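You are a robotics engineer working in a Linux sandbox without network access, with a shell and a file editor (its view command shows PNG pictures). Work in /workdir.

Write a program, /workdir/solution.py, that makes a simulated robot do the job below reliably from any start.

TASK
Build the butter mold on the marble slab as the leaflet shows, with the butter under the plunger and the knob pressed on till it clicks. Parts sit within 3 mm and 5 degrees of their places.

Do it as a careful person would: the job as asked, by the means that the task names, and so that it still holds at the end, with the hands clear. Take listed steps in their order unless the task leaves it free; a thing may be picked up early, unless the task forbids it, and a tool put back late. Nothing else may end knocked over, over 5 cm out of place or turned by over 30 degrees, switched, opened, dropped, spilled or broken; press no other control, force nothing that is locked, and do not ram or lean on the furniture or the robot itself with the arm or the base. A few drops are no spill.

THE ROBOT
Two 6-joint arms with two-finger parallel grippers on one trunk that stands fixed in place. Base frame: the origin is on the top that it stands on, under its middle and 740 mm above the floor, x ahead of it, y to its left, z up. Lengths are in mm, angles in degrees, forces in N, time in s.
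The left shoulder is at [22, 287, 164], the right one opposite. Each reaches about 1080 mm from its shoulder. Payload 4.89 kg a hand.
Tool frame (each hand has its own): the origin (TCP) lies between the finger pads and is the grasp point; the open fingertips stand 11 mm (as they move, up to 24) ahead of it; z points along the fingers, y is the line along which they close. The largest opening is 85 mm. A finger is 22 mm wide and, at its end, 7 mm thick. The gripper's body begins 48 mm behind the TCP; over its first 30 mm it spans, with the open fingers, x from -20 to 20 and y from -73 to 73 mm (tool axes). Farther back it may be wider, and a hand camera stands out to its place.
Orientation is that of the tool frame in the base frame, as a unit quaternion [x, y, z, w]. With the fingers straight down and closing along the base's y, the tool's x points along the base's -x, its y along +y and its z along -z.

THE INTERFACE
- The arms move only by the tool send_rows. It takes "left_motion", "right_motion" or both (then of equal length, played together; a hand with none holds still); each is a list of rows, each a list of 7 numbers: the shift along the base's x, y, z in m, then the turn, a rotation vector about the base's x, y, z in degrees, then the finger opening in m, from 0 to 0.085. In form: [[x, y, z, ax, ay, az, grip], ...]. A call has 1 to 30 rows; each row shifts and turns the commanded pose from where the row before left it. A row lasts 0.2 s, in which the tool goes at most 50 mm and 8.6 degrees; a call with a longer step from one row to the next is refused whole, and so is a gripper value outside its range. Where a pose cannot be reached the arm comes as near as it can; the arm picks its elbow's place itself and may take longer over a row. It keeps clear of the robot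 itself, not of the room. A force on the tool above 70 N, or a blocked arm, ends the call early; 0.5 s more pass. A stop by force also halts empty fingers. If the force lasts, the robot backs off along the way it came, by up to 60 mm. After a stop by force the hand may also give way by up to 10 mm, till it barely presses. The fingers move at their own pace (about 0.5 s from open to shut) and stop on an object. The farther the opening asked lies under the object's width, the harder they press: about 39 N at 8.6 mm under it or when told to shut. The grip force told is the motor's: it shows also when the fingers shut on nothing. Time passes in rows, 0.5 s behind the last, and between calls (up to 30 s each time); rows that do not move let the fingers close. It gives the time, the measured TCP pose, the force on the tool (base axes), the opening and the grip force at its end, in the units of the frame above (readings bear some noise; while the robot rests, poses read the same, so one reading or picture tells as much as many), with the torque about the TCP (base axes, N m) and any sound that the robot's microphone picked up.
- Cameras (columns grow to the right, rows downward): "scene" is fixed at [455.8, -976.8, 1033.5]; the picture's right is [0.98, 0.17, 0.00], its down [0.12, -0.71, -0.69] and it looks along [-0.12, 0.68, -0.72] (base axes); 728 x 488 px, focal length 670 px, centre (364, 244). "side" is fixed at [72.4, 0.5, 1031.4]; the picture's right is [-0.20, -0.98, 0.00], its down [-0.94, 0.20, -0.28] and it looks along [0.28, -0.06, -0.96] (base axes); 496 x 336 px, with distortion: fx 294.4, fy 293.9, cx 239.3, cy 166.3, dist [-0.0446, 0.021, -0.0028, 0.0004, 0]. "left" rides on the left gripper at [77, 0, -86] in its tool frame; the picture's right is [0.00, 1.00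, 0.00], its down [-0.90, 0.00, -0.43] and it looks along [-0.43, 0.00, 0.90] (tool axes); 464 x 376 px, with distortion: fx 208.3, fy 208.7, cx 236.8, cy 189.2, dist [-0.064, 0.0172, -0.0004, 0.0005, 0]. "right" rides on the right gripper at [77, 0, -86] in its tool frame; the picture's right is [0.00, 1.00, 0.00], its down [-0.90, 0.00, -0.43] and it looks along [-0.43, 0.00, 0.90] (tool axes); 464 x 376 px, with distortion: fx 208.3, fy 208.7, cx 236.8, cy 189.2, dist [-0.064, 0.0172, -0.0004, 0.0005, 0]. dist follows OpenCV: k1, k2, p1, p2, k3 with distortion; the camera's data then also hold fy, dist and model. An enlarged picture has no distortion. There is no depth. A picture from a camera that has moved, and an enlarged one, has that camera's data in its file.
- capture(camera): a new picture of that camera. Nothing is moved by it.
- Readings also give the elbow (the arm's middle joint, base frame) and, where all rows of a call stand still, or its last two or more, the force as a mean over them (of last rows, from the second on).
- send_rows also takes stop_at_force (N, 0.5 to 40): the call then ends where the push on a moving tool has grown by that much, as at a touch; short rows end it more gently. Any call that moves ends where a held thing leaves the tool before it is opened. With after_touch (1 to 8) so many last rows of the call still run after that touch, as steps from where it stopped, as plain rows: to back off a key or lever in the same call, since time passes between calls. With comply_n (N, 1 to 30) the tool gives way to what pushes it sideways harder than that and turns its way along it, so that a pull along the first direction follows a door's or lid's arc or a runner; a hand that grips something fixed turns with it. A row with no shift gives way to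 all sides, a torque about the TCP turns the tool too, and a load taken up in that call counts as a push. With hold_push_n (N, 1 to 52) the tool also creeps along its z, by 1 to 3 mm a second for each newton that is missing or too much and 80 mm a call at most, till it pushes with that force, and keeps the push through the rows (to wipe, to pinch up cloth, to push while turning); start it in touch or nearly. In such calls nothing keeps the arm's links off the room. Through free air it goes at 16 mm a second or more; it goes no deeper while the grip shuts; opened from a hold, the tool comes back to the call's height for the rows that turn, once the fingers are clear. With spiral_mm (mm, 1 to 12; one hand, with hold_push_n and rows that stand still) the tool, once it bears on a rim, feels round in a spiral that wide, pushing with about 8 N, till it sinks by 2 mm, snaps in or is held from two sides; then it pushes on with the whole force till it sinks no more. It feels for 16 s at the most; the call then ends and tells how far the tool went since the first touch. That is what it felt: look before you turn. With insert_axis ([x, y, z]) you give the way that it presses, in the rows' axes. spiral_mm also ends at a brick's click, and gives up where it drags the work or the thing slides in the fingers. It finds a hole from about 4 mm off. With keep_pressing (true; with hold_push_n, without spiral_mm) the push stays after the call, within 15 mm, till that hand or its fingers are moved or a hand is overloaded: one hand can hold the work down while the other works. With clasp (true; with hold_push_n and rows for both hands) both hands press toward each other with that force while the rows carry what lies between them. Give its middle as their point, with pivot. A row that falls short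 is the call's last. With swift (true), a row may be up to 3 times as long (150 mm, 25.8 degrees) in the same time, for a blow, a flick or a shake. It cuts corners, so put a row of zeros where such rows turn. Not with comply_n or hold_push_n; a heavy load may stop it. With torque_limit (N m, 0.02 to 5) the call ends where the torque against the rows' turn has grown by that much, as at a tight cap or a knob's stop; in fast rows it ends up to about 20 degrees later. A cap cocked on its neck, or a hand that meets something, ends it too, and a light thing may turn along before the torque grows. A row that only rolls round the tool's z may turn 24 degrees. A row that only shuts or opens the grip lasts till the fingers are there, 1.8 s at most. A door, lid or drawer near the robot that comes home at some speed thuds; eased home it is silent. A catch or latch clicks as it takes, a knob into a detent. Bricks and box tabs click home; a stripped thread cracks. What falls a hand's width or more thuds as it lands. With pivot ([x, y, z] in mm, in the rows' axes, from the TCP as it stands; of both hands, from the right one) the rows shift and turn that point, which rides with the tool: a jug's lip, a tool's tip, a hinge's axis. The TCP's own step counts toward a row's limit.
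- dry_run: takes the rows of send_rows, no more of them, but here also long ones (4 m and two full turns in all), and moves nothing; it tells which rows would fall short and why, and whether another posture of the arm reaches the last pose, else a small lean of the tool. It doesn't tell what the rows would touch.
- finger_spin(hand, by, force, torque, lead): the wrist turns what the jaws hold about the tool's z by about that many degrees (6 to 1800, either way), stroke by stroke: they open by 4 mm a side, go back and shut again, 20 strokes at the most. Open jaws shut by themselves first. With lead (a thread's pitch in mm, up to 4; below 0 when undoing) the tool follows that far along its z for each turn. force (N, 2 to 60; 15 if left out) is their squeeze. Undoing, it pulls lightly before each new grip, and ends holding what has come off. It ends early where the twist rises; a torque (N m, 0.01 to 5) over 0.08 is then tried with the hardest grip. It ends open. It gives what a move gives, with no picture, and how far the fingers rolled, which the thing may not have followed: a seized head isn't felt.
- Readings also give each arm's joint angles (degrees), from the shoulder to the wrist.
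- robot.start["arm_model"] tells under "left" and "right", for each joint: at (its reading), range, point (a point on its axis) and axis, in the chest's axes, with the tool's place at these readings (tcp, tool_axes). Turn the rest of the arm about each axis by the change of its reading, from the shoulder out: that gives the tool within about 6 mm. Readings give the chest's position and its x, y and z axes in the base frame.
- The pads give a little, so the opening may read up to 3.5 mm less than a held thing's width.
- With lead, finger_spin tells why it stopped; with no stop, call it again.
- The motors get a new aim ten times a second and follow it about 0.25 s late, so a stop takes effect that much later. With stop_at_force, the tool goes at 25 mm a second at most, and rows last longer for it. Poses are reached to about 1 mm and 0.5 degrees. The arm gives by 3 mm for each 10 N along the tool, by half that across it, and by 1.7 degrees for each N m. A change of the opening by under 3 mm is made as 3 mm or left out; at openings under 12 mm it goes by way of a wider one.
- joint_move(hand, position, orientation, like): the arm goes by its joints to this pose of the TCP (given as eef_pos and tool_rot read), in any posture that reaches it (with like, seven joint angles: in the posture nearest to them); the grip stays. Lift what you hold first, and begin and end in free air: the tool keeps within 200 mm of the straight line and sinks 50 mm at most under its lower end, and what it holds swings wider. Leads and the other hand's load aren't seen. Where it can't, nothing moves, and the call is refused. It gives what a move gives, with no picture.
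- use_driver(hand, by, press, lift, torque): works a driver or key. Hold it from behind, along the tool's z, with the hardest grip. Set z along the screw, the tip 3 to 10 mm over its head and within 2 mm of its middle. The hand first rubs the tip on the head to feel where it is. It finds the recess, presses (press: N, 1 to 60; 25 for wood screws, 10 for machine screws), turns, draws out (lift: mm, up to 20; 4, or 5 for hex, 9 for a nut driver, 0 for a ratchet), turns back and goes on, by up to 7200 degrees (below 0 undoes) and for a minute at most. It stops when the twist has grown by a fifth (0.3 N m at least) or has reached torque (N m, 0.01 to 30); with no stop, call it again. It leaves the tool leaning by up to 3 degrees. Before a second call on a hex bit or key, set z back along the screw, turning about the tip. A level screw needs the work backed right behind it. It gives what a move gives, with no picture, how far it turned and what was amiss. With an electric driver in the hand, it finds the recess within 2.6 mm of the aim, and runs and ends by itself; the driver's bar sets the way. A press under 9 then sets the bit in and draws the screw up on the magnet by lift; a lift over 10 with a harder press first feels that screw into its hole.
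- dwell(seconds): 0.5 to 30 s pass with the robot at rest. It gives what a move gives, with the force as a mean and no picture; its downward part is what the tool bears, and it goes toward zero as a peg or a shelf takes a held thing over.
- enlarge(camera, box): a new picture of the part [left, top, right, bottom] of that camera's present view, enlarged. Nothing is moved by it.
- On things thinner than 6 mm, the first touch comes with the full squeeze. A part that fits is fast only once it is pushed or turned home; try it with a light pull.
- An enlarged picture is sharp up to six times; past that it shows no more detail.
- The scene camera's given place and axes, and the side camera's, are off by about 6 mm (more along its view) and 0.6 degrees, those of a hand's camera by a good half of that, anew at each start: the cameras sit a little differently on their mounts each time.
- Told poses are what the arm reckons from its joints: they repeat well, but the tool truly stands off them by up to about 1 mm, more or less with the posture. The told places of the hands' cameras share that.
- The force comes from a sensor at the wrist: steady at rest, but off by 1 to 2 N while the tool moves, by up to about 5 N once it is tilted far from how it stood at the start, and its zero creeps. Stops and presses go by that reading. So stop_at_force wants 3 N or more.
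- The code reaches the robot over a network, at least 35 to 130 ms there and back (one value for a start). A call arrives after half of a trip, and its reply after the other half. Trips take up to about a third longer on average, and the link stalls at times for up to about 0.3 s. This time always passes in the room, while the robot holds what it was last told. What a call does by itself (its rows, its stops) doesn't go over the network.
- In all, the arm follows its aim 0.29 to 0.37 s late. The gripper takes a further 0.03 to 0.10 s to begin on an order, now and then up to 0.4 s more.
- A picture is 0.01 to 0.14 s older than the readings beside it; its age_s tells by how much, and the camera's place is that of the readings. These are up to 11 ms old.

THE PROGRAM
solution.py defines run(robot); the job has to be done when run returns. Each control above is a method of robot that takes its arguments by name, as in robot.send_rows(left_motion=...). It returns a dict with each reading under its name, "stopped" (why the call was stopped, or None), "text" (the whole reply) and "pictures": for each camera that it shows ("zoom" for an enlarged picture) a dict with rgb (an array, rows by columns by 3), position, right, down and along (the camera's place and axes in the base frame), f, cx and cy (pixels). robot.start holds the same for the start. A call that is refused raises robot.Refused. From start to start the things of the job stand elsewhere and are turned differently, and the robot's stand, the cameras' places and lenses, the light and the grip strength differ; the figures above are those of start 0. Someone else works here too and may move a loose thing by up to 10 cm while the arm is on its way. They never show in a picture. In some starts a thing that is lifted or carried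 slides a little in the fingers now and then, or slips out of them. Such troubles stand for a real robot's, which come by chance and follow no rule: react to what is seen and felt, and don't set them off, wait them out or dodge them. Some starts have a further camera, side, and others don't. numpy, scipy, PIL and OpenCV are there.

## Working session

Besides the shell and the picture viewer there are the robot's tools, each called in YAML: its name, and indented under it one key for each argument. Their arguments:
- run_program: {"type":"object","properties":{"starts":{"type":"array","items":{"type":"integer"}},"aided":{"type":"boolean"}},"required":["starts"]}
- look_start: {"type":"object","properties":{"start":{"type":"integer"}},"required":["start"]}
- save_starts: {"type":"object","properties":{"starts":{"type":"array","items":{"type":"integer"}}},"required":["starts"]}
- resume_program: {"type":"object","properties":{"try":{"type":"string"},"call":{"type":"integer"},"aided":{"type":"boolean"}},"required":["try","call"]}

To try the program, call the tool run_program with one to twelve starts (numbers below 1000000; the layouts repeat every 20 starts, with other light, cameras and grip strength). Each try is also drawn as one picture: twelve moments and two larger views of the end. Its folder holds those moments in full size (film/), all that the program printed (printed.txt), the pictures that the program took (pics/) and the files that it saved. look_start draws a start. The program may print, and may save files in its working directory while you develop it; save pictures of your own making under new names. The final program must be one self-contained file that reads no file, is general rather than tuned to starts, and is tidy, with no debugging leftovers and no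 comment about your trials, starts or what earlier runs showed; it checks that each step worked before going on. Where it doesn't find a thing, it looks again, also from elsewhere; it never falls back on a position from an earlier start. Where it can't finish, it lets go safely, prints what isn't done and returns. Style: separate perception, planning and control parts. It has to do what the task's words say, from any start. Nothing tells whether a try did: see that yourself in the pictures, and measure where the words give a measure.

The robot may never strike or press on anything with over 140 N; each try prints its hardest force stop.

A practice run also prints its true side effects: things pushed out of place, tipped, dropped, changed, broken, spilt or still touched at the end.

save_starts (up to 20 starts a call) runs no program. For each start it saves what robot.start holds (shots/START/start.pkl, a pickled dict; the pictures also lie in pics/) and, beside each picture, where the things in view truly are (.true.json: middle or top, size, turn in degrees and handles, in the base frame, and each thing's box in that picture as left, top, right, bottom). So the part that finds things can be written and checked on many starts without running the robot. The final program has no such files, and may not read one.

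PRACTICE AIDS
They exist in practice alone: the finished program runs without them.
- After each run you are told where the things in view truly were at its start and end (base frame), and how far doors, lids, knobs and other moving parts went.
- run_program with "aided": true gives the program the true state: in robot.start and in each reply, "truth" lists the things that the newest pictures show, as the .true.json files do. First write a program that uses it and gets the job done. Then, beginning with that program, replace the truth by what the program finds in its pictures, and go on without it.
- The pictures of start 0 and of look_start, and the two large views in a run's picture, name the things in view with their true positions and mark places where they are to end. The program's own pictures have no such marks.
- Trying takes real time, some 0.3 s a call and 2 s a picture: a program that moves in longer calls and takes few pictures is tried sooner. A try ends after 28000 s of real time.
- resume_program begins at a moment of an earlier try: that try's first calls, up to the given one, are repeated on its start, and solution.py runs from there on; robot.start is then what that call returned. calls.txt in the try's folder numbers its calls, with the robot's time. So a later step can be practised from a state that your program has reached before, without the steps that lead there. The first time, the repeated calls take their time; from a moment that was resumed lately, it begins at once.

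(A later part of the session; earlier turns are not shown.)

```bash
cd /workdir; cat src/40_control.py
```

```text
# ======================================================================================
# Control
# ======================================================================================

STILL = np.zeros(6)


def steps_between(tools):
    """The shifts and turns, in base axes, that lead from each pose to the next."""
    turns = Rotation.from_matrix(tools[1:, :3, :3] @ tools[:-1, :3, :3].transpose(0, 2, 1))
    return np.c_[np.diff(tools[:, :3, 3], axis=0), turns.as_rotvec(degrees=True)]


class Arms:
    """Sends rows to the robot and keeps its latest readings.

    The joints stick, so a tool comes to rest about half a millimetre off its aim, now to this
    side and now to that. Moves are therefore reckoned from the aim, which readings only refine.
    """

    def __init__(self, robot):
        self.robot = robot
        self.reading = dict(robot.start)
        self.asked = {hand: self.gap(hand) for hand in HANDS}
        self.aims = {hand: self.tool(hand) for hand in HANDS}
        self.clicked = False

    def tool(self, hand):
        return pose(Rotation.from_quat(self.reading[f"{hand}_tool_rot"]).as_matrix(),
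                    self.reading[f"{hand}_eef_pos"])

    def gap(self, hand):
        return float(np.clip(self.reading[f"{hand}_finger_gap"], 0, WIDE_OPEN))

    def grips_something(self, hand):
        return self.reading[f"{hand}_gripper_force"] > 1.5 and self.gap(hand) > 4

    def send(self, hand, steps, **options):
        """Runs steps of a shift and a turn in base axes; tells whether a stop ended them."""
        for first in range(0, len(steps), 30):
            some = np.array(steps[first:first + 30])
            rows = np.c_[some[:, :3] / 1000, some[:, 3:], np.full(len(some), self.asked[hand] / 1000)]
            try:
                reply = self.robot.send_rows(**{f"{hand}_motion": rows.tolist()}, **options)
            except self.robot.Refused as refusal:
                raise Trouble(f"a move of the {hand} hand was refused: {refusal}") from refusal
            self.reading.update(reply)
            self.clicked |= any(text.startswith("heard") and ("click" in text or "snap" in text)
                                for text in reply["text"].splitlines())
            self.follow_aim(hand, some, reply["stopped"])
            if reply["stopped"]:
                return True
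        return False

    def follow_aim(self, hand, steps, stopped):
        """Moves the aim along the steps; after a stop, only as far as the tool got."""
        path, tool = [self.aims[hand]], self.tool(hand)
        for step in np.repeat(steps, 8, axis=0) / 8:
            path.append(pose(twist(step)[:3, :3] @ path[-1][:3, :3], path[-1][:3, 3] + step[:3]))
        aim = min(path, key=lambda aim: length(untwist(inverse(aim) @ tool))) if stopped else path[-1]
        off = untwist(inverse(aim) @ tool)
        self.aims[hand] = aim @ twist(off * (0.2 if abs(off).max() < 3 else 1))

    def travel(self, hand, legs, pace=40.0):
        """Follows the legs at the pace (mm a row), pausing so as not to cut their corners."""
        steps = []
        for leg in [np.r_[[self.aims[hand]], legs[0][1:]], *legs[1:]]:
            fine = steps_between(leg)
            effort = np.maximum(length(fine[:, :3]) / pace, length(fine[:, 3:]) / min(8, pace / 4))
            every = max(1, int(1 / max(effort.max(), 1e-6)))
            stops = leg[np.unique(np.r_[np.arange(0, len(leg), every), len(leg) - 1])]
            steps += [*steps_between(stops), STILL]
        if self.send(hand, steps + [STILL]):
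            self.send(hand, [STILL] * 3)
            raise Trouble(f"the {hand} hand was stopped on its way")
        miss = untwist(inverse(legs[-1][-1]) @ self.tool(hand))
        if length(miss[:3]) > 8 or length(miss[3:]) > 3:
            raise Trouble(f"the {hand} hand did not get where it was sent")

    def glide(self, hand, goal, pace=15.0):
        self.travel(hand, [line(self.tool(hand), goal, pace / 2)], pace)

    def feel(self, hand, goal, force, pace=4.0):
        """Goes straight to the goal unless it meets the force; tells whether it did meet it."""
        steps = steps_between(line(self.aims[hand], goal, pace))
        return self.send(hand, steps, stop_at_force=force)

    def press(self, hand, force):
        self.send(hand, [STILL] * 12, hold_push_n=force)

    def rise(self, hand, height):
        self.send(hand, [*steps_between(line(np.eye(4), shift(0, 0, height))), STILL])

    def set_fingers(self, hand, opening):
        opening = float(np.clip(opening, 0, WIDE_OPEN))
        if abs(opening - self.asked[hand]) > 1:
            self.asked[hand] = opening
            self.send(hand, [STILL] * 2)

    def picture(self, hand, box):
        return self.robot.enlarge(camera=hand, box=[int(round(v)) for v in box])["pictures"]["zoom"]
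```

```bash
cd /workdir; cat src/50_job.py
```

```text
# ======================================================================================
# Job
# ======================================================================================

TRIES = 9
BUTTER_SQUEEZE = 5.5                    # about 8 N, which holds the butter and leaves no dent
PRESS_FORCES = (14, 22, 30, 38, 46, 52)
PROBES = ((0, 0), (0, 0), (0, 0.6), (0, -0.6), (0.6, 0), (-0.6, 0),
          (0.7, 0.7), (-0.7, -0.7), (0.7, -0.7), (-0.7, 0.7))
LOOKOUTS = {"right": [HOME["right"], shift(220, -200, 350) @ DOWN, shift(380, -120, 380) @ DOWN],
            "left": [HOME["left"], shift(260, 160, 380) @ DOWN, shift(380, 200, 380) @ DOWN]}


class Mover:
    """Moves the hands, and what they hold, among the known things."""

    def __init__(self, arms, scene):
        self.arms, self.scene = arms, scene
        self.loads, self.holds = dict.fromkeys(HANDS), dict.fromkeys(HANDS, np.eye(4))

    @property
    def holder(self):
        return next((hand for hand in HANDS if self.loads[hand] is not None), None)

    def stance(self, hand):
        tool, load = self.arms.tool(hand), self.loads[hand]
        if load is not None:
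            load.pose = tool @ self.holds[hand]
        return Stance(hand, tool, self.arms.gap(hand), load, self.holds[hand])

    def space(self, hand, *later_stances):
        return Space(self.scene, self.stance(hand), [self.stance(OTHER[hand]), *later_stances])

    def withdraw(self, hand):
        """Takes the hand straight out into the open, if it is not there."""
        space, tool = self.space(hand), self.arms.tool(hand)
        if not space.is_open(tool, TRAVEL_MARGIN - 4):
            directions = (UP, -tool[:3, 2]) if self.loads[hand] else (-tool[:3, 2], UP)
            ends = (space.way_out(directions, 15, margin) for margin in (0, -12))
            self.arms.glide(hand, next((end for end in ends if end is not None), raised(tool, 50)))

    def go(self, hand, goal):
        if abs(untwist(inverse(goal) @ self.arms.tool(hand))).max() < 2:
            return
        self.withdraw(hand)
        legs = self.space(hand).route(goal)
        if legs is None:
            raise Trouble(f"there is no free way for the {hand} hand")
        self.arms.travel(hand, legs, 40 if self.loads[hand] is None else 25)

    def go_home(self):
        """Sends the empty hands home, the one that is in the other's way first."""
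        hands = [hand for hand in HANDS if self.loads[hand] is None]
        for hand in hands:
            self.withdraw(hand)
        for hand in sorted(hands, key=lambda hand: self.space(hand).route(HOME[hand]) is None):
            self.go(hand, HOME[hand])
            self.arms.set_fingers(hand, WIDE_OPEN)

    def go_viewing(self, hand, target, options, watch=None, later_stances=()):
        legs = plan_view(self.space(hand, *later_stances), target, options, watch)
        if legs:
            self.arms.travel(hand, legs)
        return bool(legs)

    def leave_start(self):
        """Lifts the hands over the leaflet's height, then takes them home."""
        for hand in HANDS:
            tool = self.arms.tool(hand)
            self.arms.glide(hand, raised(tool, max(5, HOME[hand][2, 3] - tool[2, 3])), 30)
        self.go_home()

    def confirm_held(self):
        hand = self.holder
        if hand and not self.arms.grips_something(hand):
            part, self.loads[hand] = self.loads[hand], None
            self.scene.lose(part)
            raise Trouble(f"the {part} slipped out of the fingers")


class Surveyor:
    """Looks with the hands' cameras to keep the scene known."""

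    def __init__(self, mover, lenses):
        self.mover, self.arms, self.scene, self.lenses = mover, mover.arms, mover.scene, lenses
        self.gains, self.mounts = {}, {hand: np.eye(4) for hand in HANDS}

    def look(self, hand, target=None, radius=None):
        """A view of all that the hand's camera sees, or of that radius around the target."""
        stance, lens = self.mover.stance(hand), self.lenses[hand]
        size = np.array(lens["rgb"].shape[1::-1])
        corner, extent = np.zeros(2), size
        if target is not None:
            local = apply(inverse(stance.tool @ CAMERA), target)
            focus = lens["f"] / max(local[2], 30)
            extent = size * np.clip(2 * radius * focus / size[1], 1 / 6, 1)
            middle = [lens["cx"], lens["cy"]] + focus * local[:2]
            corner = (middle - extent / 2).clip(0, size - extent)
        picture = self.arms.picture(hand, [*corner, *(corner + extent)])
        if hand not in self.gains:
            self.gains[hand] = white_balance(picture["rgb"])
        return View(picture, self.gains[hand], self.mounts[hand],
                    screens(stance, self.mover.stance(OTHER[hand])))

    def look_at(self, hand, thing, border=15):
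        return self.look(hand, thing.centre, thing.shape.radius + border)

    def lookouts(self, hands):
        """Takes the hands to one lookout after another, and gives the one that has arrived."""
        for index, hand in itertools.product(range(len(LOOKOUTS["left"])), hands):
            if index and not self.mover.space(hand).route(LOOKOUTS[hand][index]):
                self.mover.go_home()
            self.mover.go(hand, LOOKOUTS[hand][index])
            yield hand

    def spot(self, shape, hand, askew):
        """The best agreement and pose of the shape among the unexplained patches of its colour."""
        scene, wide, fixture = self.scene, self.look(hand), shape in (SLAB, TRAY, RACK)
        evidence = evidence_for(shape.colour, wide, scene.things, scene.wall)
        least = 0.2 * (shape.radius * wide.scale(wide.onto_level(wide.size / 2, 20))) ** 2
        found = [(0, None)]
        for pixel in blobs_in(evidence, least):
            supports = [0] if fixture else supports_under(scene, wide, pixel)
            rough = [guess for support in supports for score, guess in best_guesses(
                shape, poses_under(shape, wide, pixel, support, askew), [wide], [evidence], 8)
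                if score > 0.25]
            if rough:
                trial = Thing(shape, rough[0])
                found.append((best_fit(trial, rough, [self.look_at(hand, trial, 30)], scene.things,
                                       LEVEL if fixture else GROUNDED), trial.pose))
        return max(found, key=lambda entry: entry[0])

    def find(self, thing):
        """Looks for the thing all over the table; tells whether it was found."""
        self.scene.lose(thing)
        hands = HANDS if thing.shape in (TRAY, BUTTER, PLUNGER, YOKE, KNOB) else HANDS[::-1]
        for askew in (False, True) if thing.shape.grips else (False,):
            for hand in self.lookouts(hands):
                score, place = self.spot(thing.shape, hand, askew)
                if score > SEEN:
                    self.scene.regain(thing, place)
                    return True
        return False

    def find_leaflet(self):
        for _ in self.lookouts(HANDS):
            leaflet = leaflet_in([self.look(hand) for hand in HANDS])
            if leaflet is not None:
                self.scene.things.append(leaflet)
                self.scene.wall = leaflet.pose[0, 3] + 175
                return
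        raise Trouble("the leaflet is not to be seen")

    def calibrate(self, hand):
        """Finds how the hand's camera sits on its mount, from several views of the slab."""
        slab, things = self.scene.slab, self.scene.things
        self.mover.go_home()
        if not self.find(slab):
            raise Trouble("the slab is not to be seen")
        views = [self.look_at(hand, slab)]
        for azimuth, slant, distance in ((180, 30, 280), (70, 25, 240), (-70, 25, 260), (0, 5, 220)):
            options = [(abs(off) / 30, bearing(azimuth + off, slant), distance)
                       for off in (0, -30, 30)]
            if self.mover.go_viewing(hand, slab.centre, options):
                views.append(self.look_at(hand, slab))
        change = fit({slab: LEVEL}, views, things, (14, 12, *COARSE, 1), MOUNT_ERROR)
        if len(views) < 3 or agreement(slab, views, things) < SURE:
            raise Trouble(f"the views of the {hand} camera do not agree")
        self.mounts[hand] = self.mounts[hand] @ change

    def survey(self):
        persist(self.mover.leave_start)
        persist(self.find_leaflet)
        for hand in HANDS:
            persist(self.calibrate, hand)
        persist(self.mover.go_home)
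        for shape in [step.shape for step in STEPS] + [RACK, TRAY]:
            persist(self.find, Thing(shape))

    def review(self, shape):
        """From home, notices what has been moved; finds that again, and lost parts of the shape."""
        scene = self.scene
        sought = [thing for thing in scene.lost if thing.shape is shape]
        for hand in HANDS:
            loose = [thing for thing in scene.things if thing.shape.colour and thing not in scene.mold]
            sought += gone_from(self.look(hand), loose, scene.things)
            for thing in sought:
                scene.lose(thing)
        for thing in sought:
            self.find(thing)
            self.mover.go_home()

    def inspect(self, part):
        """Finds the exact pose of a loose part from two sides, with the nearer hand."""
        hand = min(HANDS, key=lambda hand: length(HOME[hand][:3, 3] - part.centre))
        views = []
        for _ in range(2):
            options = sides_to_inspect([view.eye - part.centre for view in views])
            if self.mover.go_viewing(hand, part.centre, options, part.corners[::7] + 12 * UP):
                views.append(self.look_at(hand, part, 20))
        if not views or locate(part, views, self.scene) < SURE:
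            self.scene.lose(part)
            raise Trouble(f"the {part} does not lie where it was seen")

    def confirm_unmoved(self, hand, part):
        expected = part.pose
        score = best_fit(part, [expected], [self.look_at(hand, part)], self.scene.things, GROUNDED)
        distance, degrees = part.deviation(expected)
        part.pose = expected
        if score < SEEN or distance > 5 or degrees > 8:
            raise Trouble(f"the {part} has moved")

    def measure(self, part, target, guesses=()):
        """Fits the part and the mold to a view of each camera; gives the part's agreement."""
        scene, goal = self.scene, apply(target, part.shape.centre)
        radius = max(part.shape.radius + length(part.centre - goal) / 2 + 15, 65)
        middle, expected = (part.centre + goal) / 2, part.pose
        views = [self.look(hand, middle, radius) for hand in HANDS]
        if best_fit(part, [expected], views, scene.things) < PLAIN:
            best_fit(part, [expected, *guesses], views, scene.things)
        fit({scene.slab: FIXED, **dict.fromkeys(scene.built, SNUG), part: FREE}, views, scene.things,
            FINE + (0.7,))
        return agreement(part, views, scene.things)

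    def measure_hold(self, hand, target):
        """Finds how the part truly sits in the fingers, in which it may have slid."""
        self.mover.confirm_held()
        stance = self.mover.stance(hand)
        score = self.measure(stance.load, target, slid_poses(stance.tool, stance.hold))
        if score < SEEN:
            raise Trouble(f"the {stance.load} is not to be seen in the fingers")
        self.mover.holds[hand] = inverse(stance.tool) @ stance.load.pose


class Builder:
    """Carries out the leaflet's steps."""

    def __init__(self, robot):
        self.arms, self.scene = Arms(robot), Scene()
        self.mover = Mover(self.arms, self.scene)
        self.eyes = Surveyor(self.mover, robot.start["pictures"])
        self.puts_left = 0

    def choose(self, step):
        """The loose part for the step, with its pose known exactly."""
        self.eyes.review(step.shape)
        parts = self.scene.loose(step.shape)
        if not parts:
            raise Trouble(f"the {step.shape.name} is not to be seen")
        nearest = min(parts, key=lambda part: part.deviation(self.scene.seat(step))[0])
        plan = None
        if len(parts) > 1 and nearest.deviation(self.scene.seat(step))[0] > 100:
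            plan = plan_pick(self.scene, parts, seating(self.scene, step))
        part = plan[0].load if plan else nearest
        self.eyes.inspect(part)
        return part

    def pick(self, step, part):
        arms, mover = self.arms, self.mover
        plans = (plan_pick(self.scene, [part], goal) for goal in goals_for(self.scene, step, part))
        stance, way = next(filter(None, plans), (None, None))
        if stance is None:
            raise Trouble(f"no grip on the {part} will do")
        hand = stance.hand
        mover.go(OTHER[hand], HOME[OTHER[hand]])
        arms.set_fingers(hand, way.opening)
        mover.go(hand, way.outside)
        self.eyes.confirm_unmoved(hand, part)
        if arms.feel(hand, way.tool, 8, 5):
            arms.glide(hand, way.outside)
            raise Trouble(f"the fingers met something on the way to the {part}")
        arms.set_fingers(hand, stance.opening - (BUTTER_SQUEEZE if part.shape is BUTTER else 10))
        if not arms.grips_something(hand) or abs(arms.gap(hand) - stance.opening + 1) > 3.5:
            arms.set_fingers(hand, way.opening)
            arms.glide(hand, way.outside)
            raise Trouble(f"the fingers did not close on the {part}")
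        mover.loads[hand], mover.holds[hand] = part, inverse(arms.tool(hand)) @ part.pose
        arms.glide(hand, way.above, 10)
        mover.confirm_held()

    def post_observer(self, hand, goal, target, way):
        """Puts the other hand where its camera sees the held part and its place from the side."""
        stance = self.mover.stance(hand)
        shape = stance.load.shape
        self.mover.go_viewing(
            OTHER[hand], apply(target, shape.centre) + goal.entry / 2 * UP,
            sides_to_observe(way.tool[:3, 1]),
            apply(raised(target, goal.entry + 5), shape.corners[::5]),
            [replace(stance, tool=way.tool), replace(stance, tool=way.outside)])

    def align(self, hand, goal, target):
        """Brings the part just over its place, watching it; gives that place as last seen."""
        arms, mover, part = self.arms, self.mover, self.mover.loads[hand]
        for _ in range(4):
            self.eyes.measure_hold(hand, target)
            target = part.nearest(self.scene.seat(goal.step) if goal.step else target)
            over = raised(target, goal.entry + 4)
            miss = steps_between(np.array([part.pose, over]))[0]
            tool = over @ inverse(mover.holds[hand])
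            if max(length(miss[:2]), length(miss[3:])) > 3:
                arms.glide(hand, raised(tool, max(5, -miss[2])), 8)
            if arms.feel(hand, tool, 8, 5):
                mover.confirm_held()
                raise Trouble(f"the {part} met something over its place")
            if length(miss[:3]) < 2 and length(miss[3:]) < 1.5:
                break
        return target

    def lower(self, hand, goal, target):
        """Lowers the part, feeling about where it is caught; tells whether it got all the way."""
        arms, stance = self.arms, self.mover.stance(hand)
        release = goal.release(target, stance)
        beyond = 0 if release[2, 3] > target[2, 3] else 2
        for attempt, (x, y) in enumerate(PROBES):
            bottom = shift(*(target[:3, :3] @ [x, y, 0])) @ release @ inverse(stance.hold)
            height = arms.tool(hand)[2, 3] - bottom[2, 3]
            if attempt:
                arms.feel(hand, raised(bottom, height + 3), 15)
            arms.feel(hand, raised(bottom, -beyond), 8)
            self.mover.confirm_held()
            if arms.clicked or arms.tool(hand)[2, 3] - bottom[2, 3] < (2 if goal.step else 5):
                return True
        return False

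    def put(self, step):
        """Seats the held part or, if this grip does not allow that, lays it down for another."""
        arms, mover, scene, hand = self.arms, self.mover, self.scene, self.mover.holder
        part = mover.loads[hand]
        for goal in goals_for(scene, step, part):
            plan = plan_placing(scene, mover.stance(hand), goal)
            if plan:
                break
        else:
            raise Trouble(f"there is no way to set the {part} down")
        target, way = plan
        mover.go(hand, way.above)
        self.post_observer(hand, goal, target, way)
        target = self.align(hand, goal, target)
        way = access(scene, mover.stance(hand), goal.release(target, mover.stance(hand)), 20, -1)
        if way is None:
            raise Trouble(f"the {part} has slid too far in the fingers")
        if not self.lower(hand, goal, target):
            arms.feel(hand, raised(target, goal.entry + 15) @ inverse(mover.holds[hand]), 15)
            raise Trouble(f"the {part} does not go down into its place")
        arms.set_fingers(hand, way.opening)
        mover.loads[hand], part.pose = None, target
        arms.glide(hand, way.outside)
        if self.eyes.measure(part, target) < SEEN:
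            scene.lose(part)
            raise Trouble(f"the {part} is not to be seen where it was let go")
        return part

    def let_go(self):
        """Lays the held part down by feel, on a free spot if there is a way to one."""
        arms, mover, scene, hand = self.arms, self.mover, self.scene, self.mover.holder
        stance = mover.stance(hand)
        part = stance.load
        plans = (plan_placing(scene, stance, parking(scene, part, rest)) for rest in part.shape.rests)
        plan = next(filter(None, plans), None)
        if plan:
            with contextlib.suppress(Trouble):
                mover.go(hand, plan[1].above)
        tool = arms.tool(hand)
        arms.feel(hand, raised(tool, -tool[2, 3]), 5)
        arms.set_fingers(hand, arms.gap(hand) + 20)
        mover.loads[hand] = None
        mover.withdraw(hand)
        scene.lose(part)

    def sits(self, step, part):
        distance, degrees = part.deviation(self.scene.slab.pose @ step.place)
        return distance < 3 and degrees < 4.5

    def advance(self, step):
        """Brings a part for the step into its place."""
        mover = self.mover
        mover.confirm_held()
        mover.go_home()
        if mover.holder and self.puts_left == 0:
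            self.let_go()
            mover.go_home()
        if not mover.holder:
            part = self.choose(step)
            if not self.sits(step, part):
                self.puts_left = 3
                self.pick(step, part)
        if mover.holder:
            self.puts_left -= 1
            part = self.put(step)
        if not self.sits(step, part):
            raise Trouble(f"the {part} is not in its place yet")
        self.scene.built.append(part)

    def press_knob(self):
        """Presses on the knob with shut fingertips, harder and harder until it clicks."""
        arms, mover, knob = self.arms, self.mover, self.scene.built[-1]
        if arms.clicked:
            return
        mover.go_home()
        plan = plan_press(self.scene, apply(knob.pose, (0, 0, KNOB.corners[:, 2].max())))
        if plan is None:
            raise Trouble("no hand can press on the knob")
        hand, tool, above = plan
        arms.set_fingers(hand, 0)
        mover.go(hand, above)
        if not arms.feel(hand, raised(tool, -8), 5) or abs(arms.tool(hand) - tool)[2, 3] > 5:
            raise Trouble("the knob is not felt where it was seen")
        for force in PRESS_FORCES:
            if not arms.clicked:
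                arms.press(hand, force)
        arms.rise(hand, 35)
        if not arms.clicked:
            raise Trouble("the knob has not clicked")

    def build(self):
        self.eyes.survey()
        for step in STEPS[len(self.scene.built):]:
            persist(self.advance, step)
        persist(self.press_knob)


def persist(action, *arguments):
    """Does the action, trying again after trouble."""
    for _ in range(TRIES):
        try:
            return action(*arguments)
        except Trouble as trouble:
            print(f"Trying again: {trouble}.")
    raise Trouble("the same step went wrong too often")


def run(robot):
    builder = Builder(robot)
    try:
        builder.build()
    except Trouble as trouble:
        print(f"Stopped: {trouble}.")
    builder.mover.go_home()
```

```bash
cd /workdir; cat src/20_perception.py
```

```text
# ======================================================================================
# Perception
# ======================================================================================

# Each material's brightness range, and its redness and yellowness at the brightness levels.
LEVELS = (12, 35, 80, 140, 210)
MATERIALS = {
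    "light": ((18, 255), (0.24, 0.23, 0.18, 0.14, 0.08), (0.39, 0.39, 0.30, 0.24, 0.18)),
    "dark": ((0, 140), (0.50, 0.43, 0.36, 0.28, 0.25), (0.42, 0.39, 0.23, 0.17, 0.15)),
    "butter": ((30, 255), (0.18, 0.17, 0.15, 0.11, 0.05), (0.60, 0.60, 0.59, 0.55, 0.40)),
    "white": ((95, 255), (0.09, 0.09, 0.05, 0.02, 0.00), (0.13, 0.13, 0.06, 0.02, 0.00)),
    "green": ((0, 150), (-0.11, -0.15, -0.17, -0.18, -0.18), (0.19, 0.13, 0.07, 0.05, 0.05)),
    "table": ((0, 120), (0.21, 0.19, 0.14, 0.12, 0.12), (0.18, 0.16, 0.09, 0.08, 0.08)),
    "grey": ((0, 95), (0.05, 0.05, 0.05, 0.05, 0.05), (0.05, 0.05, 0.05, 0.05, 0.05)),
}
# How far a fit may move a pose: shifts along and turns about x, y and z.
FREE = np.array([20, 20, 20, 20, 20, 20.0])
GROUNDED = np.array([20, 20, 0.6, 20, 20, 20])
LEVEL = np.array([20, 20, 0.01, 0.01, 0.01, 20])
SNUG = np.array([0.2, 0.2, 0.2, 0.2, 0.2, 0.2])
FIXED = np.full(6, 0.001)
ARM_ERROR = np.array([0.5, 0.5, 0.5, 0.1, 0.1, 0.1])
MOUNT_ERROR = np.array([3, 3, 6, 0.3, 0.3, 0.3])
COARSE, FINE = (9, 7, 5, 3.5, 2.5, 1.5, 1), (3.5, 2.5, 1.5, 1, 0.7)
SEEN, SURE, PLAIN = 0.42, 0.55, 0.7     # agreements: found, confirmed, beyond doubt


def materials_of(rgb):
    """For each material, the pixels that look most like it."""
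    red, green, blue = np.log(rgb + 6).transpose(2, 0, 1)
    misfits = []
    for (darkest, brightest), redness, yellowness in MATERIALS.values():
        a = red - green - np.interp(rgb[..., 1], LEVELS, redness)
        b = green - blue - np.interp(rgb[..., 1], LEVELS, yellowness)
        light = green - green.clip(np.log(darkest + 6), np.log(brightest + 6))
        misfits.append(a * a - 1.3 * a * b + b * b + 0.1 * light * light)
    best = np.argmin(misfits, axis=0)
    return {name: best == index for index, name in enumerate(MATERIALS)}


def white_balance(rgb):
    """The gains that make the brightest things, the slab and the leaflet, a light grey."""
    pixels = rgb.reshape(-1, 3)[rgb.max(2).ravel() < 252]
    return 200 / np.median(pixels[pixels.min(1) >= np.percentile(pixels.min(1), 96)], axis=0)


class View:
    """A hand camera's picture, with the camera's pose and the robot's parts that block it."""

    def __init__(self, picture, gains, mount, screens):
        axes = np.array([picture["right"], picture["down"], picture["along"]]).T
        self.mounted = pose(Rotation.from_matrix(axes).as_matrix(), picture["position"]) @ mount
        self.pose, self.screens = self.mounted, screens
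        self.focal, self.middle = picture["f"], np.array([picture["cx"], picture["cy"]]) - 0.5
        self.rgb = cv2.GaussianBlur((picture["rgb"] * gains).astype(np.float32), (0, 0), 0.8)
        self.size = np.array(self.rgb.shape[1::-1])
        self.masks = materials_of(self.rgb)

    @property
    def eye(self):
        return self.pose[:3, 3]

    def project(self, points):
        local = apply(inverse(self.pose), points)
        return self.middle + self.focal * local[..., :2] / np.maximum(local[..., 2:], 1)

    def scale(self, point):
        """Pixels per millimetre at the point."""
        return self.focal / max(apply(inverse(self.pose), point)[2], 30)

    def rays(self, pixels):
        """The pixels' directions in the camera's frame."""
        flat = (np.asarray(pixels) - self.middle) / self.focal
        return np.concatenate([flat, np.ones_like(flat[..., :1])], -1)

    def onto_level(self, pixels, height):
        rays = self.rays(pixels) @ self.pose[:3, :3].T
        return self.eye + rays * (height - self.eye[2]) / np.minimum(rays[..., 2:], -1e-3)

    def shows(self, points, others):
        """Which points lie in the picture with no other thing in front of them."""
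        pixels = self.project(points)
        shown = np.all((pixels > 3) & (pixels < self.size - 4), axis=1)
        for things, swell in ((self.screens, 1.5), (others, -1.0)):
            for thing in things:
                shown[shown] = ~thing.hides(points[shown], self.eye, swell)
        return shown

    def outlines(self, thing, colour=None):
        """The outline of each of the thing's solids, as far as it lies ahead, in pixels."""
        found = []
        for solid in thing.shape.solids:
            corners = apply(inverse(self.pose) @ thing.pose, solid.corners)
            ahead, behind = corners[corners[:, 2] > 20], corners[corners[:, 2] <= 20][:, None]
            if len(ahead) and colour in (None, solid.colour):
                cuts = ahead + (behind - ahead) * (ahead[:, 2:] - 20) / (ahead - behind)[..., 2:]
                pixels = self.project(apply(self.pose, np.r_[ahead, cuts.reshape(-1, 3)]))
                found.append(cv2.convexHull(pixels.astype(np.float32))[:, 0])
        return found

    def cover(self, things, colour=None):
        return painted([outline for thing in things for outline in self.outlines(thing, colour)],
                       self.size)


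def painted(outlines, size):
    mask = np.zeros(size[::-1], np.uint8)
    for outline in outlines:
        cv2.fillConvexPoly(mask, (outline * 8).round().astype(np.int32), 1, shift=3)
    return mask


def grown(mask, pixels):
    """The mask widened by so many pixels, or narrowed where they are below zero."""
    kernel = cv2.getStructuringElement(cv2.MORPH_ELLIPSE, (2 * int(np.ceil(abs(pixels))) + 1,) * 2)
    return (cv2.dilate if pixels > 0 else cv2.erode)(mask.astype(np.uint8), kernel) > 0


def sampled(image, pixels):
    x, y = pixels.astype(np.float32).transpose(2, 0, 1)
    return cv2.remap(image, x, y, cv2.INTER_LINEAR, borderMode=cv2.BORDER_REPLICATE)


@dataclass
class Matches:
    """Marks of a shape, and for each the plane through the eye in which its edge was seen."""
    marks: np.ndarray
    planes: np.ndarray
    weights: np.ndarray
    offsets: np.ndarray


def match_edges(thing, view, scenery, reach):
    """Looks across each visible edge of the thing for the nearest strong change of colour."""
    shape, others = thing.shape, [other for other in scenery if other is not thing]
    toward = apply(inverse(thing.pose), view.eye) - shape.marks
    left, right = (toward * shape.left).sum(1) > 0, (toward * shape.right).sum(1) > 0
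    keep = (left != right) | (left & shape.sharp & (reach < 6))
    keep[keep] = view.shows(apply(thing.pose, shape.marks[keep]), others)
    keep[keep] = ~thing.hides(apply(thing.pose, shape.marks[keep]), view.eye, -0.25)
    if keep.sum() < 5:
        return None
    marks, on_outline = shape.marks[keep], (left != right)[keep]
    pixels, onward, outward = (view.project(apply(thing.pose, marks + 0.1 * step)) for step in
                               (0, shape.tangents[keep], (shape.left + shape.right)[keep]))
    along = unit(onward - pixels)
    across = along[:, ::-1] * [-1, 1]
    across *= np.where((across * (outward - pixels)).sum(1) < 0, -1, 1)[:, None]

    scale = view.scale(thing.centre)
    span = max(2.0, reach * scale)
    steps = np.arange(-np.ceil(span) - 2, np.ceil(span) + 2.1, 0.5)
    lines = pixels[:, None] + steps[:, None] * across[:, None]
    colours = sum(sampled(view.rgb, lines + side * along[:, None]) for side in (-1.5, 0, 1.5)) / 3
    own = sampled(view.masks[shape.colour].astype(np.float32), lines)
    change = length(colours[:, 2:] - colours[:, :-2])
    before, peak, after = change[:, 2:-4], change[:, 3:-3], change[:, 4:-2]
    leaving = (own[:, :-8] - own[:, 8:]).clip(0, 1) * on_outline[:, None]
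    scores = (np.sqrt(peak) * (peak >= before) * (peak >= after) * (peak > 3)
              * np.exp(-(steps[4:-4] / span) ** 2) * (1 + min(reach, 4) * leaving))
    best = np.arange(len(marks)), scores.argmax(1)
    before, peak, after = before[best], peak[best], after[best]
    offsets = steps[4:-4][best[1]] + 0.25 * (
        (before - after) / np.minimum(before - 2 * peak + after, -1e-6)).clip(-1, 1)
    found = pixels + offsets[:, None] * across
    planes = unit(np.cross(view.rays(found), view.rays(found + along)))
    return Matches(marks, planes, (scores[best] > 0) * np.minimum(peak / 12, 1), offsets / scale)


def fit(freedoms, views, scenery, reaches, mount_freedom=FIXED):
    """Moves the things, each within its freedom, until their edges lie on those in the views.

    Each view's camera gives a little too. Gives the change of the mount that all views share.
    """
    things = list(freedoms)
    spreads = np.array([*freedoms.values(), *[ARM_ERROR] * len(views), mount_freedom], float)
    moved, columns = np.zeros(spreads.shape), np.arange(spreads.size).reshape(-1, 6)
    for view in views:
        view.pose = view.mounted
    for reach in reaches:
        found = [(index, slot, view, match_edges(thing, view, scenery, reach))
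                 for index, thing in enumerate(things)
                 for slot, view in enumerate(views, len(things))]
        for _ in range(3):
            normal, gradient = np.diag(spreads.ravel() ** -2), (moved / spreads ** 2).ravel()
            for index, slot, view, matches in found:
                if matches is not None:
                    errors, weights, by_thing, by_camera = misfit(things[index], view, matches, reach)
                    slopes = np.c_[by_thing, by_camera, by_camera]
                    used = columns[[index, slot, -1]].ravel()
                    normal[np.ix_(used, used)] += (slopes.T * weights) @ slopes
                    gradient[used] += slopes.T @ (weights * errors)
            step = -np.linalg.solve(normal, gradient).reshape(-1, 6)
            moved += step
            for thing, six in zip(things, step):
                thing.pose = shift(*thing.centre) @ twist(six) @ shift(*-thing.centre) @ thing.pose
            for view, six in zip(views, moved[len(things):]):
                view.pose = view.mounted @ twist(moved[-1] + six)
    return twist(moved[-1])


def misfit(thing, view, matches, reach):
    """Each mark's distance from its plane, its weight, and how thing and camera change it."""
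    scale, points = view.scale(thing.centre), apply(thing.pose, matches.marks)
    local, planes = apply(inverse(view.pose), points), matches.planes @ view.pose[:3, :3].T
    errors = (local * matches.planes).sum(1)
    leeway = max(reach / 4, 0.5 / scale)
    return (errors, matches.weights / (1 + (errors / leeway) ** 2) * min(scale / 2, 1) ** 2,
            np.c_[planes, np.radians(np.cross(points - thing.centre, planes))],
            -np.c_[matches.planes, np.radians(np.cross(local, matches.planes))])


def colours_met(thing, view, scenery):
    """For each point inside the thing that the view shows, whether it has the right colour."""
    others, met = [other for other in scenery if other is not thing], []
    for solid in thing.shape.solids:
        points = apply(thing.pose, solid.inside)
        x, y = view.project(points[view.shows(points, others)]).round().astype(int).T
        met += list(view.masks[solid.colour][y, x])
    return met


def agreement(thing, views, scenery):
    """From 0 to 1, how well the edges and the colours in the views bear the thing's pose out."""
    scores, weights = [0], [20]
    for view in views:
        matches, colours = match_edges(thing, view, scenery, 1.0), colours_met(thing, view, scenery)
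        if matches is not None and colours:
            close = abs(matches.offsets) < max(0.7, 1 / view.scale(thing.centre))
            scores.append(np.mean(close & (matches.weights > 0.3)) * np.mean(colours))
            weights.append(4 * len(matches.marks))
    return np.average(scores, weights=weights) * (thing.corners[:, 2].min() > -6)


def gone_from(view, things, scenery):
    """The things of which the view should show much, but whose colour is not there."""
    shown = [(thing, colours_met(thing, view, scenery)) for thing in things]
    return [thing for thing, met in shown if np.mean(met or [1]) < 0.45
            and len(met) > 0.4 * sum(len(solid.inside) for solid in thing.shape.solids)]


def evidence_for(colour, view, known, wall):
    """Per pixel: 1 for that colour, -1 for the background, 0 where known things are in the way."""
    evidence = np.where(view.masks[colour], 1, -1).astype(np.float32)
    ground = view.onto_level(np.dstack(np.meshgrid(*map(np.arange, view.size))), 20)
    evidence[(ground[..., 0] > wall) | (ground[..., 0] < -80) | (abs(ground[..., 1]) > 600)] = -1
    explained = view.cover(known, colour) | view.cover(view.screens)
    explained |= view.cover([thing for thing in known if thing.shape is LEAFLET])
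    evidence[grown(explained, 3 * view.scale(view.onto_level(view.size / 2, 20)))] = 0
    return cv2.GaussianBlur(evidence, (0, 0), 0.8)


def blobs_in(evidence, least_area):
    """The middles of the larger patches of the colour."""
    patches = grown(grown(evidence > 0, -1), 2).astype(np.uint8)
    _, _, stats, middles = cv2.connectedComponentsWithStats(patches)
    areas = stats[1:, cv2.CC_STAT_AREA]
    return [middles[1 + index] for index in np.argsort(-areas)[:6] if areas[index] > least_area]


def slide_outline(thing, view, evidence, reach):
    """Slides the thing's outline over the evidence: the best score, and its middle's pixel then."""
    scale = view.scale(thing.centre)
    shrink = min(1.0, 26 / (thing.shape.radius * scale))
    outlines = [outline * shrink for outline in view.outlines(thing, thing.shape.colour)]
    if not outlines:
        return 0, view.project(thing.centre)
    rim, slack = max(2, 5 * scale * shrink), int(reach * scale * shrink) + 1
    corner = np.floor(np.concatenate(outlines).min(0) - rim - 1)
    size = (np.concatenate(outlines).max(0) + rim + 3 - corner).astype(int).clip(max=300)
    inside = painted([outline - corner for outline in outlines], size) > 0
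    around = grown(inside, rim) & ~inside
    template = inside / max(inside.sum(), 1) - around / max(around.sum(), 1)
    patch = cv2.warpAffine(evidence, np.c_[np.eye(2) * shrink, slack - corner],
                           tuple(map(int, size + 2 * slack)))
    _, score, _, place = cv2.minMaxLoc(cv2.matchTemplate(patch, template.astype(np.float32),
                                                         cv2.TM_CCORR))
    return score / 2, view.project(thing.centre) + (np.array(place) - slack) / shrink


def crossing(views, pixels, height):
    """The point nearest to the pixels' rays; with only one ray, the height decides."""
    matrix, vector = 0.01 * np.outer(UP, UP), 0.01 * height * UP
    for view, pixel in zip(views, pixels):
        ray = unit(view.pose[:3, :3] @ view.rays(pixel))
        aside = np.eye(3) - np.outer(ray, ray)
        matrix, vector = matrix + aside, vector + aside @ view.eye
    return np.linalg.solve(matrix, vector)


@functools.lru_cache(maxsize=None)
def lying_poses(shape, askew):
    """The ways in which the shape rests, or may lie askew, with its middle over the origin."""
    turns = [turn("z", yaw) @ rest for rest in shape.rests for yaw in range(0, 360, 10)]
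    if askew:
        turns = [pose(matrix) for matrix in Rotation.random(3000, 0).as_matrix()]
    same, kept = shape.symmetries[:, :3, :3], []
    least = 1 + 2 * np.cos(np.radians(22 if askew else 8))
    for turned in turns:
        if not kept or np.einsum("kij,sij->ks", np.array(kept)[:, :3, :3],
                                 turned[:3, :3] @ same).max() < least:
            kept.append(turned)
    return [shape.grounded(turned) for turned in kept]


def poses_under(shape, view, pixel, support, askew=False):
    """Poses of the shape on a support of that height, with its middle at the pixel."""
    for lying in lying_poses(shape, askew):
        x, y, _ = view.onto_level(pixel, support + apply(lying, shape.centre)[2])
        yield shift(x, y, support) @ lying


def best_guesses(shape, guesses, views, evidences, count):
    """Slides each guess onto the colour in the views; gives the best ones that differ."""
    tried = []
    for guess in guesses:
        thing = Thing(shape, guess)
        height = thing.centre[2]
        for reach in (max(15, 0.6 * shape.radius), 6):
            scores, pixels = zip(*(slide_outline(thing, view, evidence, reach)
                                   for view, evidence in zip(views, evidences)))
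            thing.pose = shift(*(crossing(views, pixels, height) - thing.centre)) @ thing.pose
        tried.append((np.mean(scores), thing))
    kept = []
    for score, thing in sorted(tried, key=lambda pair: -pair[0]):
        if len(kept) < count and all(distance > 15 or degrees > 24 for distance, degrees in
                                     (thing.deviation(other) for _, other in kept)):
            kept.append((score, thing.pose))
    return kept


def best_fit(thing, guesses, views, scenery, freedom=FREE):
    """Fits the thing from each guess and leaves it at the best; gives that fit's agreement."""
    def attempt(guess, reaches):
        thing.pose = guess
        fit({thing: freedom}, views, scenery, reaches)
        return agreement(thing, views, scenery), thing.pose

    results = [attempt(guess, COARSE) for guess in guesses]
    score, best = max(results, key=lambda result: result[0])
    if 0.25 < score < 0.75 and freedom is not LEVEL:
        middle = shift(*thing.shape.centre)
        results += [attempt(best @ middle @ turn(axis, lean) @ inverse(middle), COARSE[1:])
                    for axis in "xy" for lean in (-7, 7)]
    return attempt(max(results, key=lambda result: result[0])[1], FINE)[0]


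def supports_under(scene, view, pixel):
    """The heights of what a part at that pixel may lie on: the table or a board, and the mold."""
    heights = [height for height in (28, 80) if any(
        thing.distance(view.onto_level([pixel], height + 10), 30)[0] < 30
        and thing.corners[:, 2].max() > height - 3 for thing in scene.mold)]
    return [6] + heights


def locate(part, views, scene):
    """Fits a part that lies about where it is thought to, perhaps turned; gives the agreement."""
    shape, expected = part.shape, part.pose
    known = [thing for thing in scene.things if thing is not part]
    evidences = [evidence_for(shape.colour, view, known, scene.wall) for view in views]
    pixel, support = views[0].project(part.centre), part.corners[:, 2].min()
    results = []
    for askew in (False, True):
        guesses = best_guesses(shape, poses_under(shape, views[0], pixel, support, askew),
                               views, evidences, 5)
        score = best_fit(part, [expected] + [guess for _, guess in guesses], views, known)
        results.append((score, part.pose))
        if score > PLAIN:
            break
    score, part.pose = max(results, key=lambda result: result[0])
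    return score


def slid_poses(tool, hold):
    """Poses into which a held part may have slid or swung between the pads."""
    return [tool @ shift(0, 0, 12 + depth) @ turn("y", swing) @ shift(0, 0, -12) @ hold
            for depth in (0, 9) for swing in (-45, -30, -15, 0, 15, 30, 45)]


def leaflet_in(views):
    """Finds the leaflet by its foot, a long step from the table to white paper; or None."""
    across = np.linspace(-200, 200, 21)
    paper = [(x, y, 1.7 * x) for x in (4, 10) for y in across]
    table = [(-x, y, 0) for x in (4, 12) for y in across]
    beside = [(x, side * y, 1.7 * x) for x in (4, 8, 12) for y in (218, 230) for side in (1, -1)]
    signs = np.repeat([1, -1], [len(paper), len(table + beside)])
    places = np.array(list(itertools.product(range(300, 720, 4), range(-300, 300, 8), [0])))
    tried = []
    for yaw in range(-24, 25, 3):
        probes = places[:, None] + apply(turn("z", yaw), paper + table + beside)
        votes = 0
        for view in views:
            evidence = np.where(view.masks["white"], 1, -1) * (1 - view.cover(view.screens))
            votes += sampled(np.pad(evidence, 1).astype(np.float32), view.project(probes) + 1)
        scores = np.sign(votes) @ signs / len(signs)
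        tried.append((scores.max(), yaw, places[scores.argmax()]))
    score, yaw, place = max(tried, key=lambda entry: entry[0])
    return Thing(LEAFLET, shift(*place) @ turn("z", yaw)) if score > 0.6 else None
```

```bash
cd /workdir; cat dev/dbg.py; cat dev/ed.py; cat dev/h.py; ls runs | tail -20; ls runs/019_start40 | head -80
```

```text
# ---- development aids (not part of the final program) ----
import pickle, time, traceback
np.set_printoptions(precision=2, suppress=True, linewidth=170)
DBG = dict(n=0, b=None, calls=0, base=0, out=open('log.txt', 'w'))
SHAPES = {s.name: s for s in (LONG, SHORT, BUTTER, PLUNGER, YOKE, KNOB, SLAB, TRAY, RACK, LEAFLET, CAMERA_POST)}
def _overlay(v, things, scenery):
    im = np.clip(v.rgb * 1.2, 0, 255).astype(np.uint8)
    for t in things:
        m = match_edges(t, v, scenery, 1.0)
        if m is None: continue
        good = (m.weights > .3) & (abs(m.offsets) < max(.7, 1 / v.scale(t.centre)))
        for p, g in zip(v.project(apply(t.pose, m.marks)), good):
            cv2.circle(im, tuple(p.round().astype(int).tolist()), 0, (0, 255, 255) if g else (255, 0, 255), 2)
    return cv2.copyMakeBorder(im, 0, max(0, 384 - im.shape[0]), 0, max(0, 464 - im.shape[1]), 0)[:384, :464]
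def _save(tag, views, things, scenery):
    DBG['n'] += 1
    cv2.imwrite(f"o{DBG['n']:03d}_{tag.replace(' ', '_')}.jpg", np.hstack([_overlay(v, things, scenery) for v in views])[..., ::-1])
    return DBG['n']
def _say(*a, loud=False):
    head = f"[{DBG['calls'] + DBG['base']:3d} {DBG['b'].arms.reading['clock']:5.0f}]"
    _print(head, *a, file=DBG['out'], flush=True)
    if loud: _print(head, *a)
_print = print
def print(*a): _say(*a, loud=True)
def _wrap(owner, name, after):
    inner = owner[name] if isinstance(owner, dict) else getattr(owner, name)
    def outer(*a, **k):
        t0 = time.process_time(); DBG['depth'] = DBG.get('depth', 0) + 1
        try: r = inner(*a, **k)
        finally: DBG['depth'] -= 1
        DBG['dt'] = time.process_time() - t0
        after(r, *a, **k); return r
    if isinstance(owner, dict): owner[name] = outer
    else: setattr(owner, name, outer)
def _ypr(T): return Rotation.from_matrix(T[:3, :3]).as_euler('ZYX', degrees=True).round(1)
def _fitted(r, t, g, v, s, *f):
    import sys
    if sys._getframe(2).f_code.co_name != 'measure':
        _say(f"  fit {t} {r:.2f}", t.centre.round(1), _ypr(t.pose), '#', _save(f'fit_{t}', v, [t], s), f"{DBG['dt']:.1f}s", sys._getframe(2).f_code.co_name)
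_wrap(globals(), 'best_fit', _fitted)
def _agree(r, t, v, s): DBG['views'] = v
_wrap(globals(), 'agreement', _agree)
def _measured(r, b, part, target, *g):
    _say(f"  measure {part} {r:.2f} off", untwist(inverse(part.nearest(target)) @ part.pose), '#', _save(f'm_{part}', DBG['views'], b.scene.mold + [part], b.scene.things), f"{DBG['dt']:.1f}s")
_wrap(Surveyor, 'measure', _measured)
def _F(a, h): return np.array(a.reading[h + '_contact_force'])
_wrap(Arms, 'feel', lambda r, a, h, g, f, p=0: _say('  feel', h, 'stop' if r else 'free', 'left', (g[:3, 3] - a.tool(h)[:3, 3]).round(2), 'F', _F(a, h), '' if 'as was asked' in (a.reading['stopped'] or 'as was asked') else a.reading['stopped']))
_wrap(Arms, 'press', lambda r, a, h, f, **k: _say('  push', h, f, k, a.tool(h)[:3, 3], 'F', _F(a, h), a.reading['stopped'] or ''))
_wrap(Arms, 'set_fingers', lambda r, a, h, o: o < 84 and _say('  fingers', h, round(o, 1), 'gap', a.gap(h), 'N', a.reading[h + '_gripper_force']))
_wrap(globals(), 'plan_pick', lambda r, sc, p, g: _say('plan_pick', 'seat' if g.step else 'park', r and (r[0].hand, str(r[0].load), r[1].tool[:3, 3].round(), 'lean', int(angle(r[1].tool[:3, 2], -UP)), 'open', r[1].opening), f"{DBG['dt']:.1f}s"))
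_wrap(globals(), 'plan_view', lambda r, s, *a: (r is None or DBG['dt'] > 4) and _say('plan_view', s.stance.hand, r is not None, f"{DBG['dt']:.1f}s"))
_wrap(globals(), 'gone_from', lambda r, v, t, s: r and _say('gone', [str(x) for x in r], '#', _save('gone', [v], r, s), loud=True))
def _state(b):
    sc = b.scene; every = sc.things + sc.lost
    S = dict(things=[(str(t), t.pose, t in sc.lost) for t in every], built=[every.index(t) for t in sc.built], wall=sc.wall, gains=b.eyes.gains, mounts=b.eyes.mounts, asked=b.arms.asked,
             lenses={h: dict(f=l['f'], cx=l['cx'], cy=l['cy'], shape=l['rgb'].shape) for h, l in b.eyes.lenses.items() if h in HANDS}, call=DBG['calls'] + DBG['base'])
    pickle.dump(S, open(f"state_{S['call']}.pkl", 'wb')); _say('STATE', len(sc.built), 'built')
_wrap(Surveyor, 'survey', lambda r, e: _state(DBG['b']))
_wrap(Builder, 'advance', lambda r, b, step: _state(b))
class _Spy:
    def __init__(s, r): s.r = r; s.start = dict(r.start); s.start.setdefault('pictures', {}); s.Refused = r.Refused
    def __getattr__(s, n):
        def call(**k):
            DBG['calls'] += 1; r = getattr(s.r, n)(**k); DBG['text'] = r['text']
            extra = [l for l in r['text'].splitlines() if any(w in l.lower() for w in ('sound', 'snap', 'click', 'thud', 'heard', 'short', 'slip', 'touch')) and not l.startswith('stopped')]
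            if extra or (r.get('stopped') and 'stop_at_force' not in k): _say('      >>', n, r.get('stopped'), extra)
            return r
        return call
_init = Builder.__init__
def _new(s, r):
    _init(s, r); DBG['b'] = s
    if 'RESUME' in globals():
        S = pickle.loads(RESUME); sc = s.scene; every = [Thing(SHAPES[n], p) for n, p, _ in S['things']]
        sc.things = [t for t, e in zip(every, S['things']) if not e[2]]; sc.lost = [t for t in every if t not in sc.things]
        sc.built = [every[i] for i in S['built']]; sc.slab = next(t for t in every if t.shape is SLAB); sc.wall = S['wall']
        s.eyes.gains, s.eyes.mounts, s.arms.asked, DBG['base'] = S['gains'], S['mounts'], S['asked'], S['call']
        s.eyes.lenses = {h: dict(l, rgb=np.zeros(l['shape'])) for h, l in S['lenses'].items()}
        s.eyes.survey = lambda: None
Builder.__init__ = _new
_run = run
def run(robot):
    try: _run(_Spy(robot)); _say('END built', len(DBG['b'].scene.built), loud=True)
    except Exception: _print(traceback.format_exc())
def edit(p,*pairs):
    p='/workdir/'+p; s=open(p).read()
    for a,b in pairs:
        if isinstance(a,tuple):
            assert s.count(a[0])==1,(a[0],s.count(a[0]))
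            i=s.index(a[0]); j=s.index(a[1],i) if a[1] else len(s); s=s[:i]+b+s[j:]
        else:
            assert s.count(a)==1,(a,s.count(a)); s=s.replace(a,b)
    open(p,'w').write(s)
import sys,pickle,glob,time; sys.path.insert(0,'/workdir')
from solution import *
np.set_printoptions(precision=2,suppress=True,linewidth=170)
SH={'marble slab':SLAB,'long mold board':LONG,'short mold board':SHORT,'cold butter block':BUTTER,'butter plunger':PLUNGER,'mold yoke':YOKE,'plunger knob':KNOB,'green rack board':RACK,'green parts board':TRAY}
def files(pat='runs/00[78]_start*/D.pkl'): return sorted(glob.glob(pat),key=lambda f:int(f.split('start')[1].split('/')[0]))
def truth(D):
    out=[]
    for t in D['truth']:
        if t['name'] in SH: s=SH[t['name']]; th=Thing(t['name'],s,shift(*t['centre'])@turn('z',t['yaw'])@shift(*-s.centre)); th.tilt=t['tilt']; out.append(th)
        if 'leaflet' in t['name']: th=Thing('leaflet',LEAFLET,shift(t['centre'][0],t['centre'][1],0)@turn('z',t['yaw']+90)@shift(-96,0,0)); th.tilt=0; out.append(th)
    return out
def mk(D,k,mount=None):
    P=D[k]; h=P['hand']
    v=View(P,white_balance(D['wide_'+h]['rgb']),np.eye(4) if mount is None else mount[h],[Thing('g',gripper(85,False),P['tool']),Thing('g',gripper(85),P['other'])]); v.raw=P['rgb']; return v
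def overlay(v,things,scenery=(),sc=1):
    im=cv2.resize(np.clip(v.rgb*1.2,0,255).astype(np.uint8),None,fx=sc,fy=sc,interpolation=cv2.INTER_CUBIC)
    for t in things:
        m=match_edges(t,v,[o for o in scenery if o is not t],1.0)
        if m is None: continue
        good=(m.weights>.3)&(abs(m.offsets)<max(.7,1/v.scale(t.centre)))
        for p,g in zip(v.project(apply(t.pose,m.marks)),good): cv2.circle(im,tuple(((p+.5)*sc-.5).round().astype(int).tolist()),1 if sc>1 else 0,(0,255,255) if g else (255,0,255),-1 if sc>1 else 2)
    return im
def montage(ims,cols,out='/tmp/m.png'):
    h=max(i.shape[0] for i in ims); w=max(i.shape[1] for i in ims); M=np.zeros((h*((len(ims)+cols-1)//cols),w*cols,3),np.uint8)
    for n,i in enumerate(ims): M[n//cols*h:n//cols*h+i.shape[0],n%cols*w:n%cols*w+i.shape[1]]=i
    cv2.imwrite(out,M[...,::-1])
PAL=dict(light=(240,190,110),dark=(200,30,0),butter=(255,255,0),white=(255,255,255),green=(0,150,0),table=(70,70,90),black=(0,0,0))
def classes(v):
    im=np.zeros(v.rgb.shape,np.uint8)
    for k,m in v.masks.items(): im[m]=PAL[k]
    return im
008_start39
010_start25
011_start25
012_start25
013_start25
014_start25
015_start25
016_start25
017_start25
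018_start25
019_start40
019_start41
019_start42
019_start43
019_start44
019_start45
019_start46
019_start47
019_start48
019_start49
calls.txt
film
film.png
log.txt
o001_fit_slab.jpg
o002_fit_slab.jpg
o003_fit_long_board.jpg
o004_fit_long_board.jpg
o005_fit_long_board.jpg
o006_fit_long_board.jpg
o007_fit_long_board.jpg
o008_fit_short_board.jpg
o009_fit_short_board.jpg
o010_fit_short_board.jpg
o011_fit_short_board.jpg
o012_fit_butter.jpg
o013_fit_plunger.jpg
o014_fit_yoke.jpg
o015_fit_yoke.jpg
o016_fit_knob.jpg
o017_fit_rack.jpg
o018_fit_tray.jpg
o019_fit_long_board.jpg
o020_fit_long_board.jpg
o021_m_long_board.jpg
o022_m_long_board.jpg
o023_m_long_board.jpg
o024_fit_long_board.jpg
o025_fit_long_board.jpg
o026_m_long_board.jpg
o027_fit_long_board.jpg
o028_fit_long_board.jpg
o029_fit_long_board.jpg
o030_fit_short_board.jpg
o031_fit_short_board.jpg
o032_m_short_board.jpg
o033_m_short_board.jpg
o034_m_short_board.jpg
o035_fit_short_board.jpg
o036_fit_short_board.jpg
o037_m_short_board.jpg
o038_m_short_board.jpg
o039_m_short_board.jpg
o040_m_short_board.jpg
o041_m_short_board.jpg
o042_m_short_board.jpg
o043_m_short_board.jpg
o044_fit_short_board.jpg
o045_fit_short_board.jpg
o046_m_short_board.jpg
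o047_m_short_board.jpg
o048_m_short_board.jpg
o049_fit_butter.jpg
o050_fit_butter.jpg
o051_m_butter.jpg
o052_m_butter.jpg
o053_m_butter.jpg
o054_fit_plunger.jpg
o055_fit_plunger.jpg
o056_m_plunger.jpg
o057_m_plunger.jpg
o058_m_plunger.jpg
o059_fit_yoke.jpg
o060_fit_yoke.jpg
o061_fit_yoke.jpg
o062_fit_yoke.jpg
o063_fit_yoke.jpg
o064_fit_yoke.jpg
o065_fit_yoke.jpg
o066_fit_yoke.jpg
o067_fit_yoke.jpg
pics
printed.txt
solution.py
state_115.pkl
state_141.pkl
state_217.pkl
state_246.pkl
state_276.pkl
state_56.pkl
```

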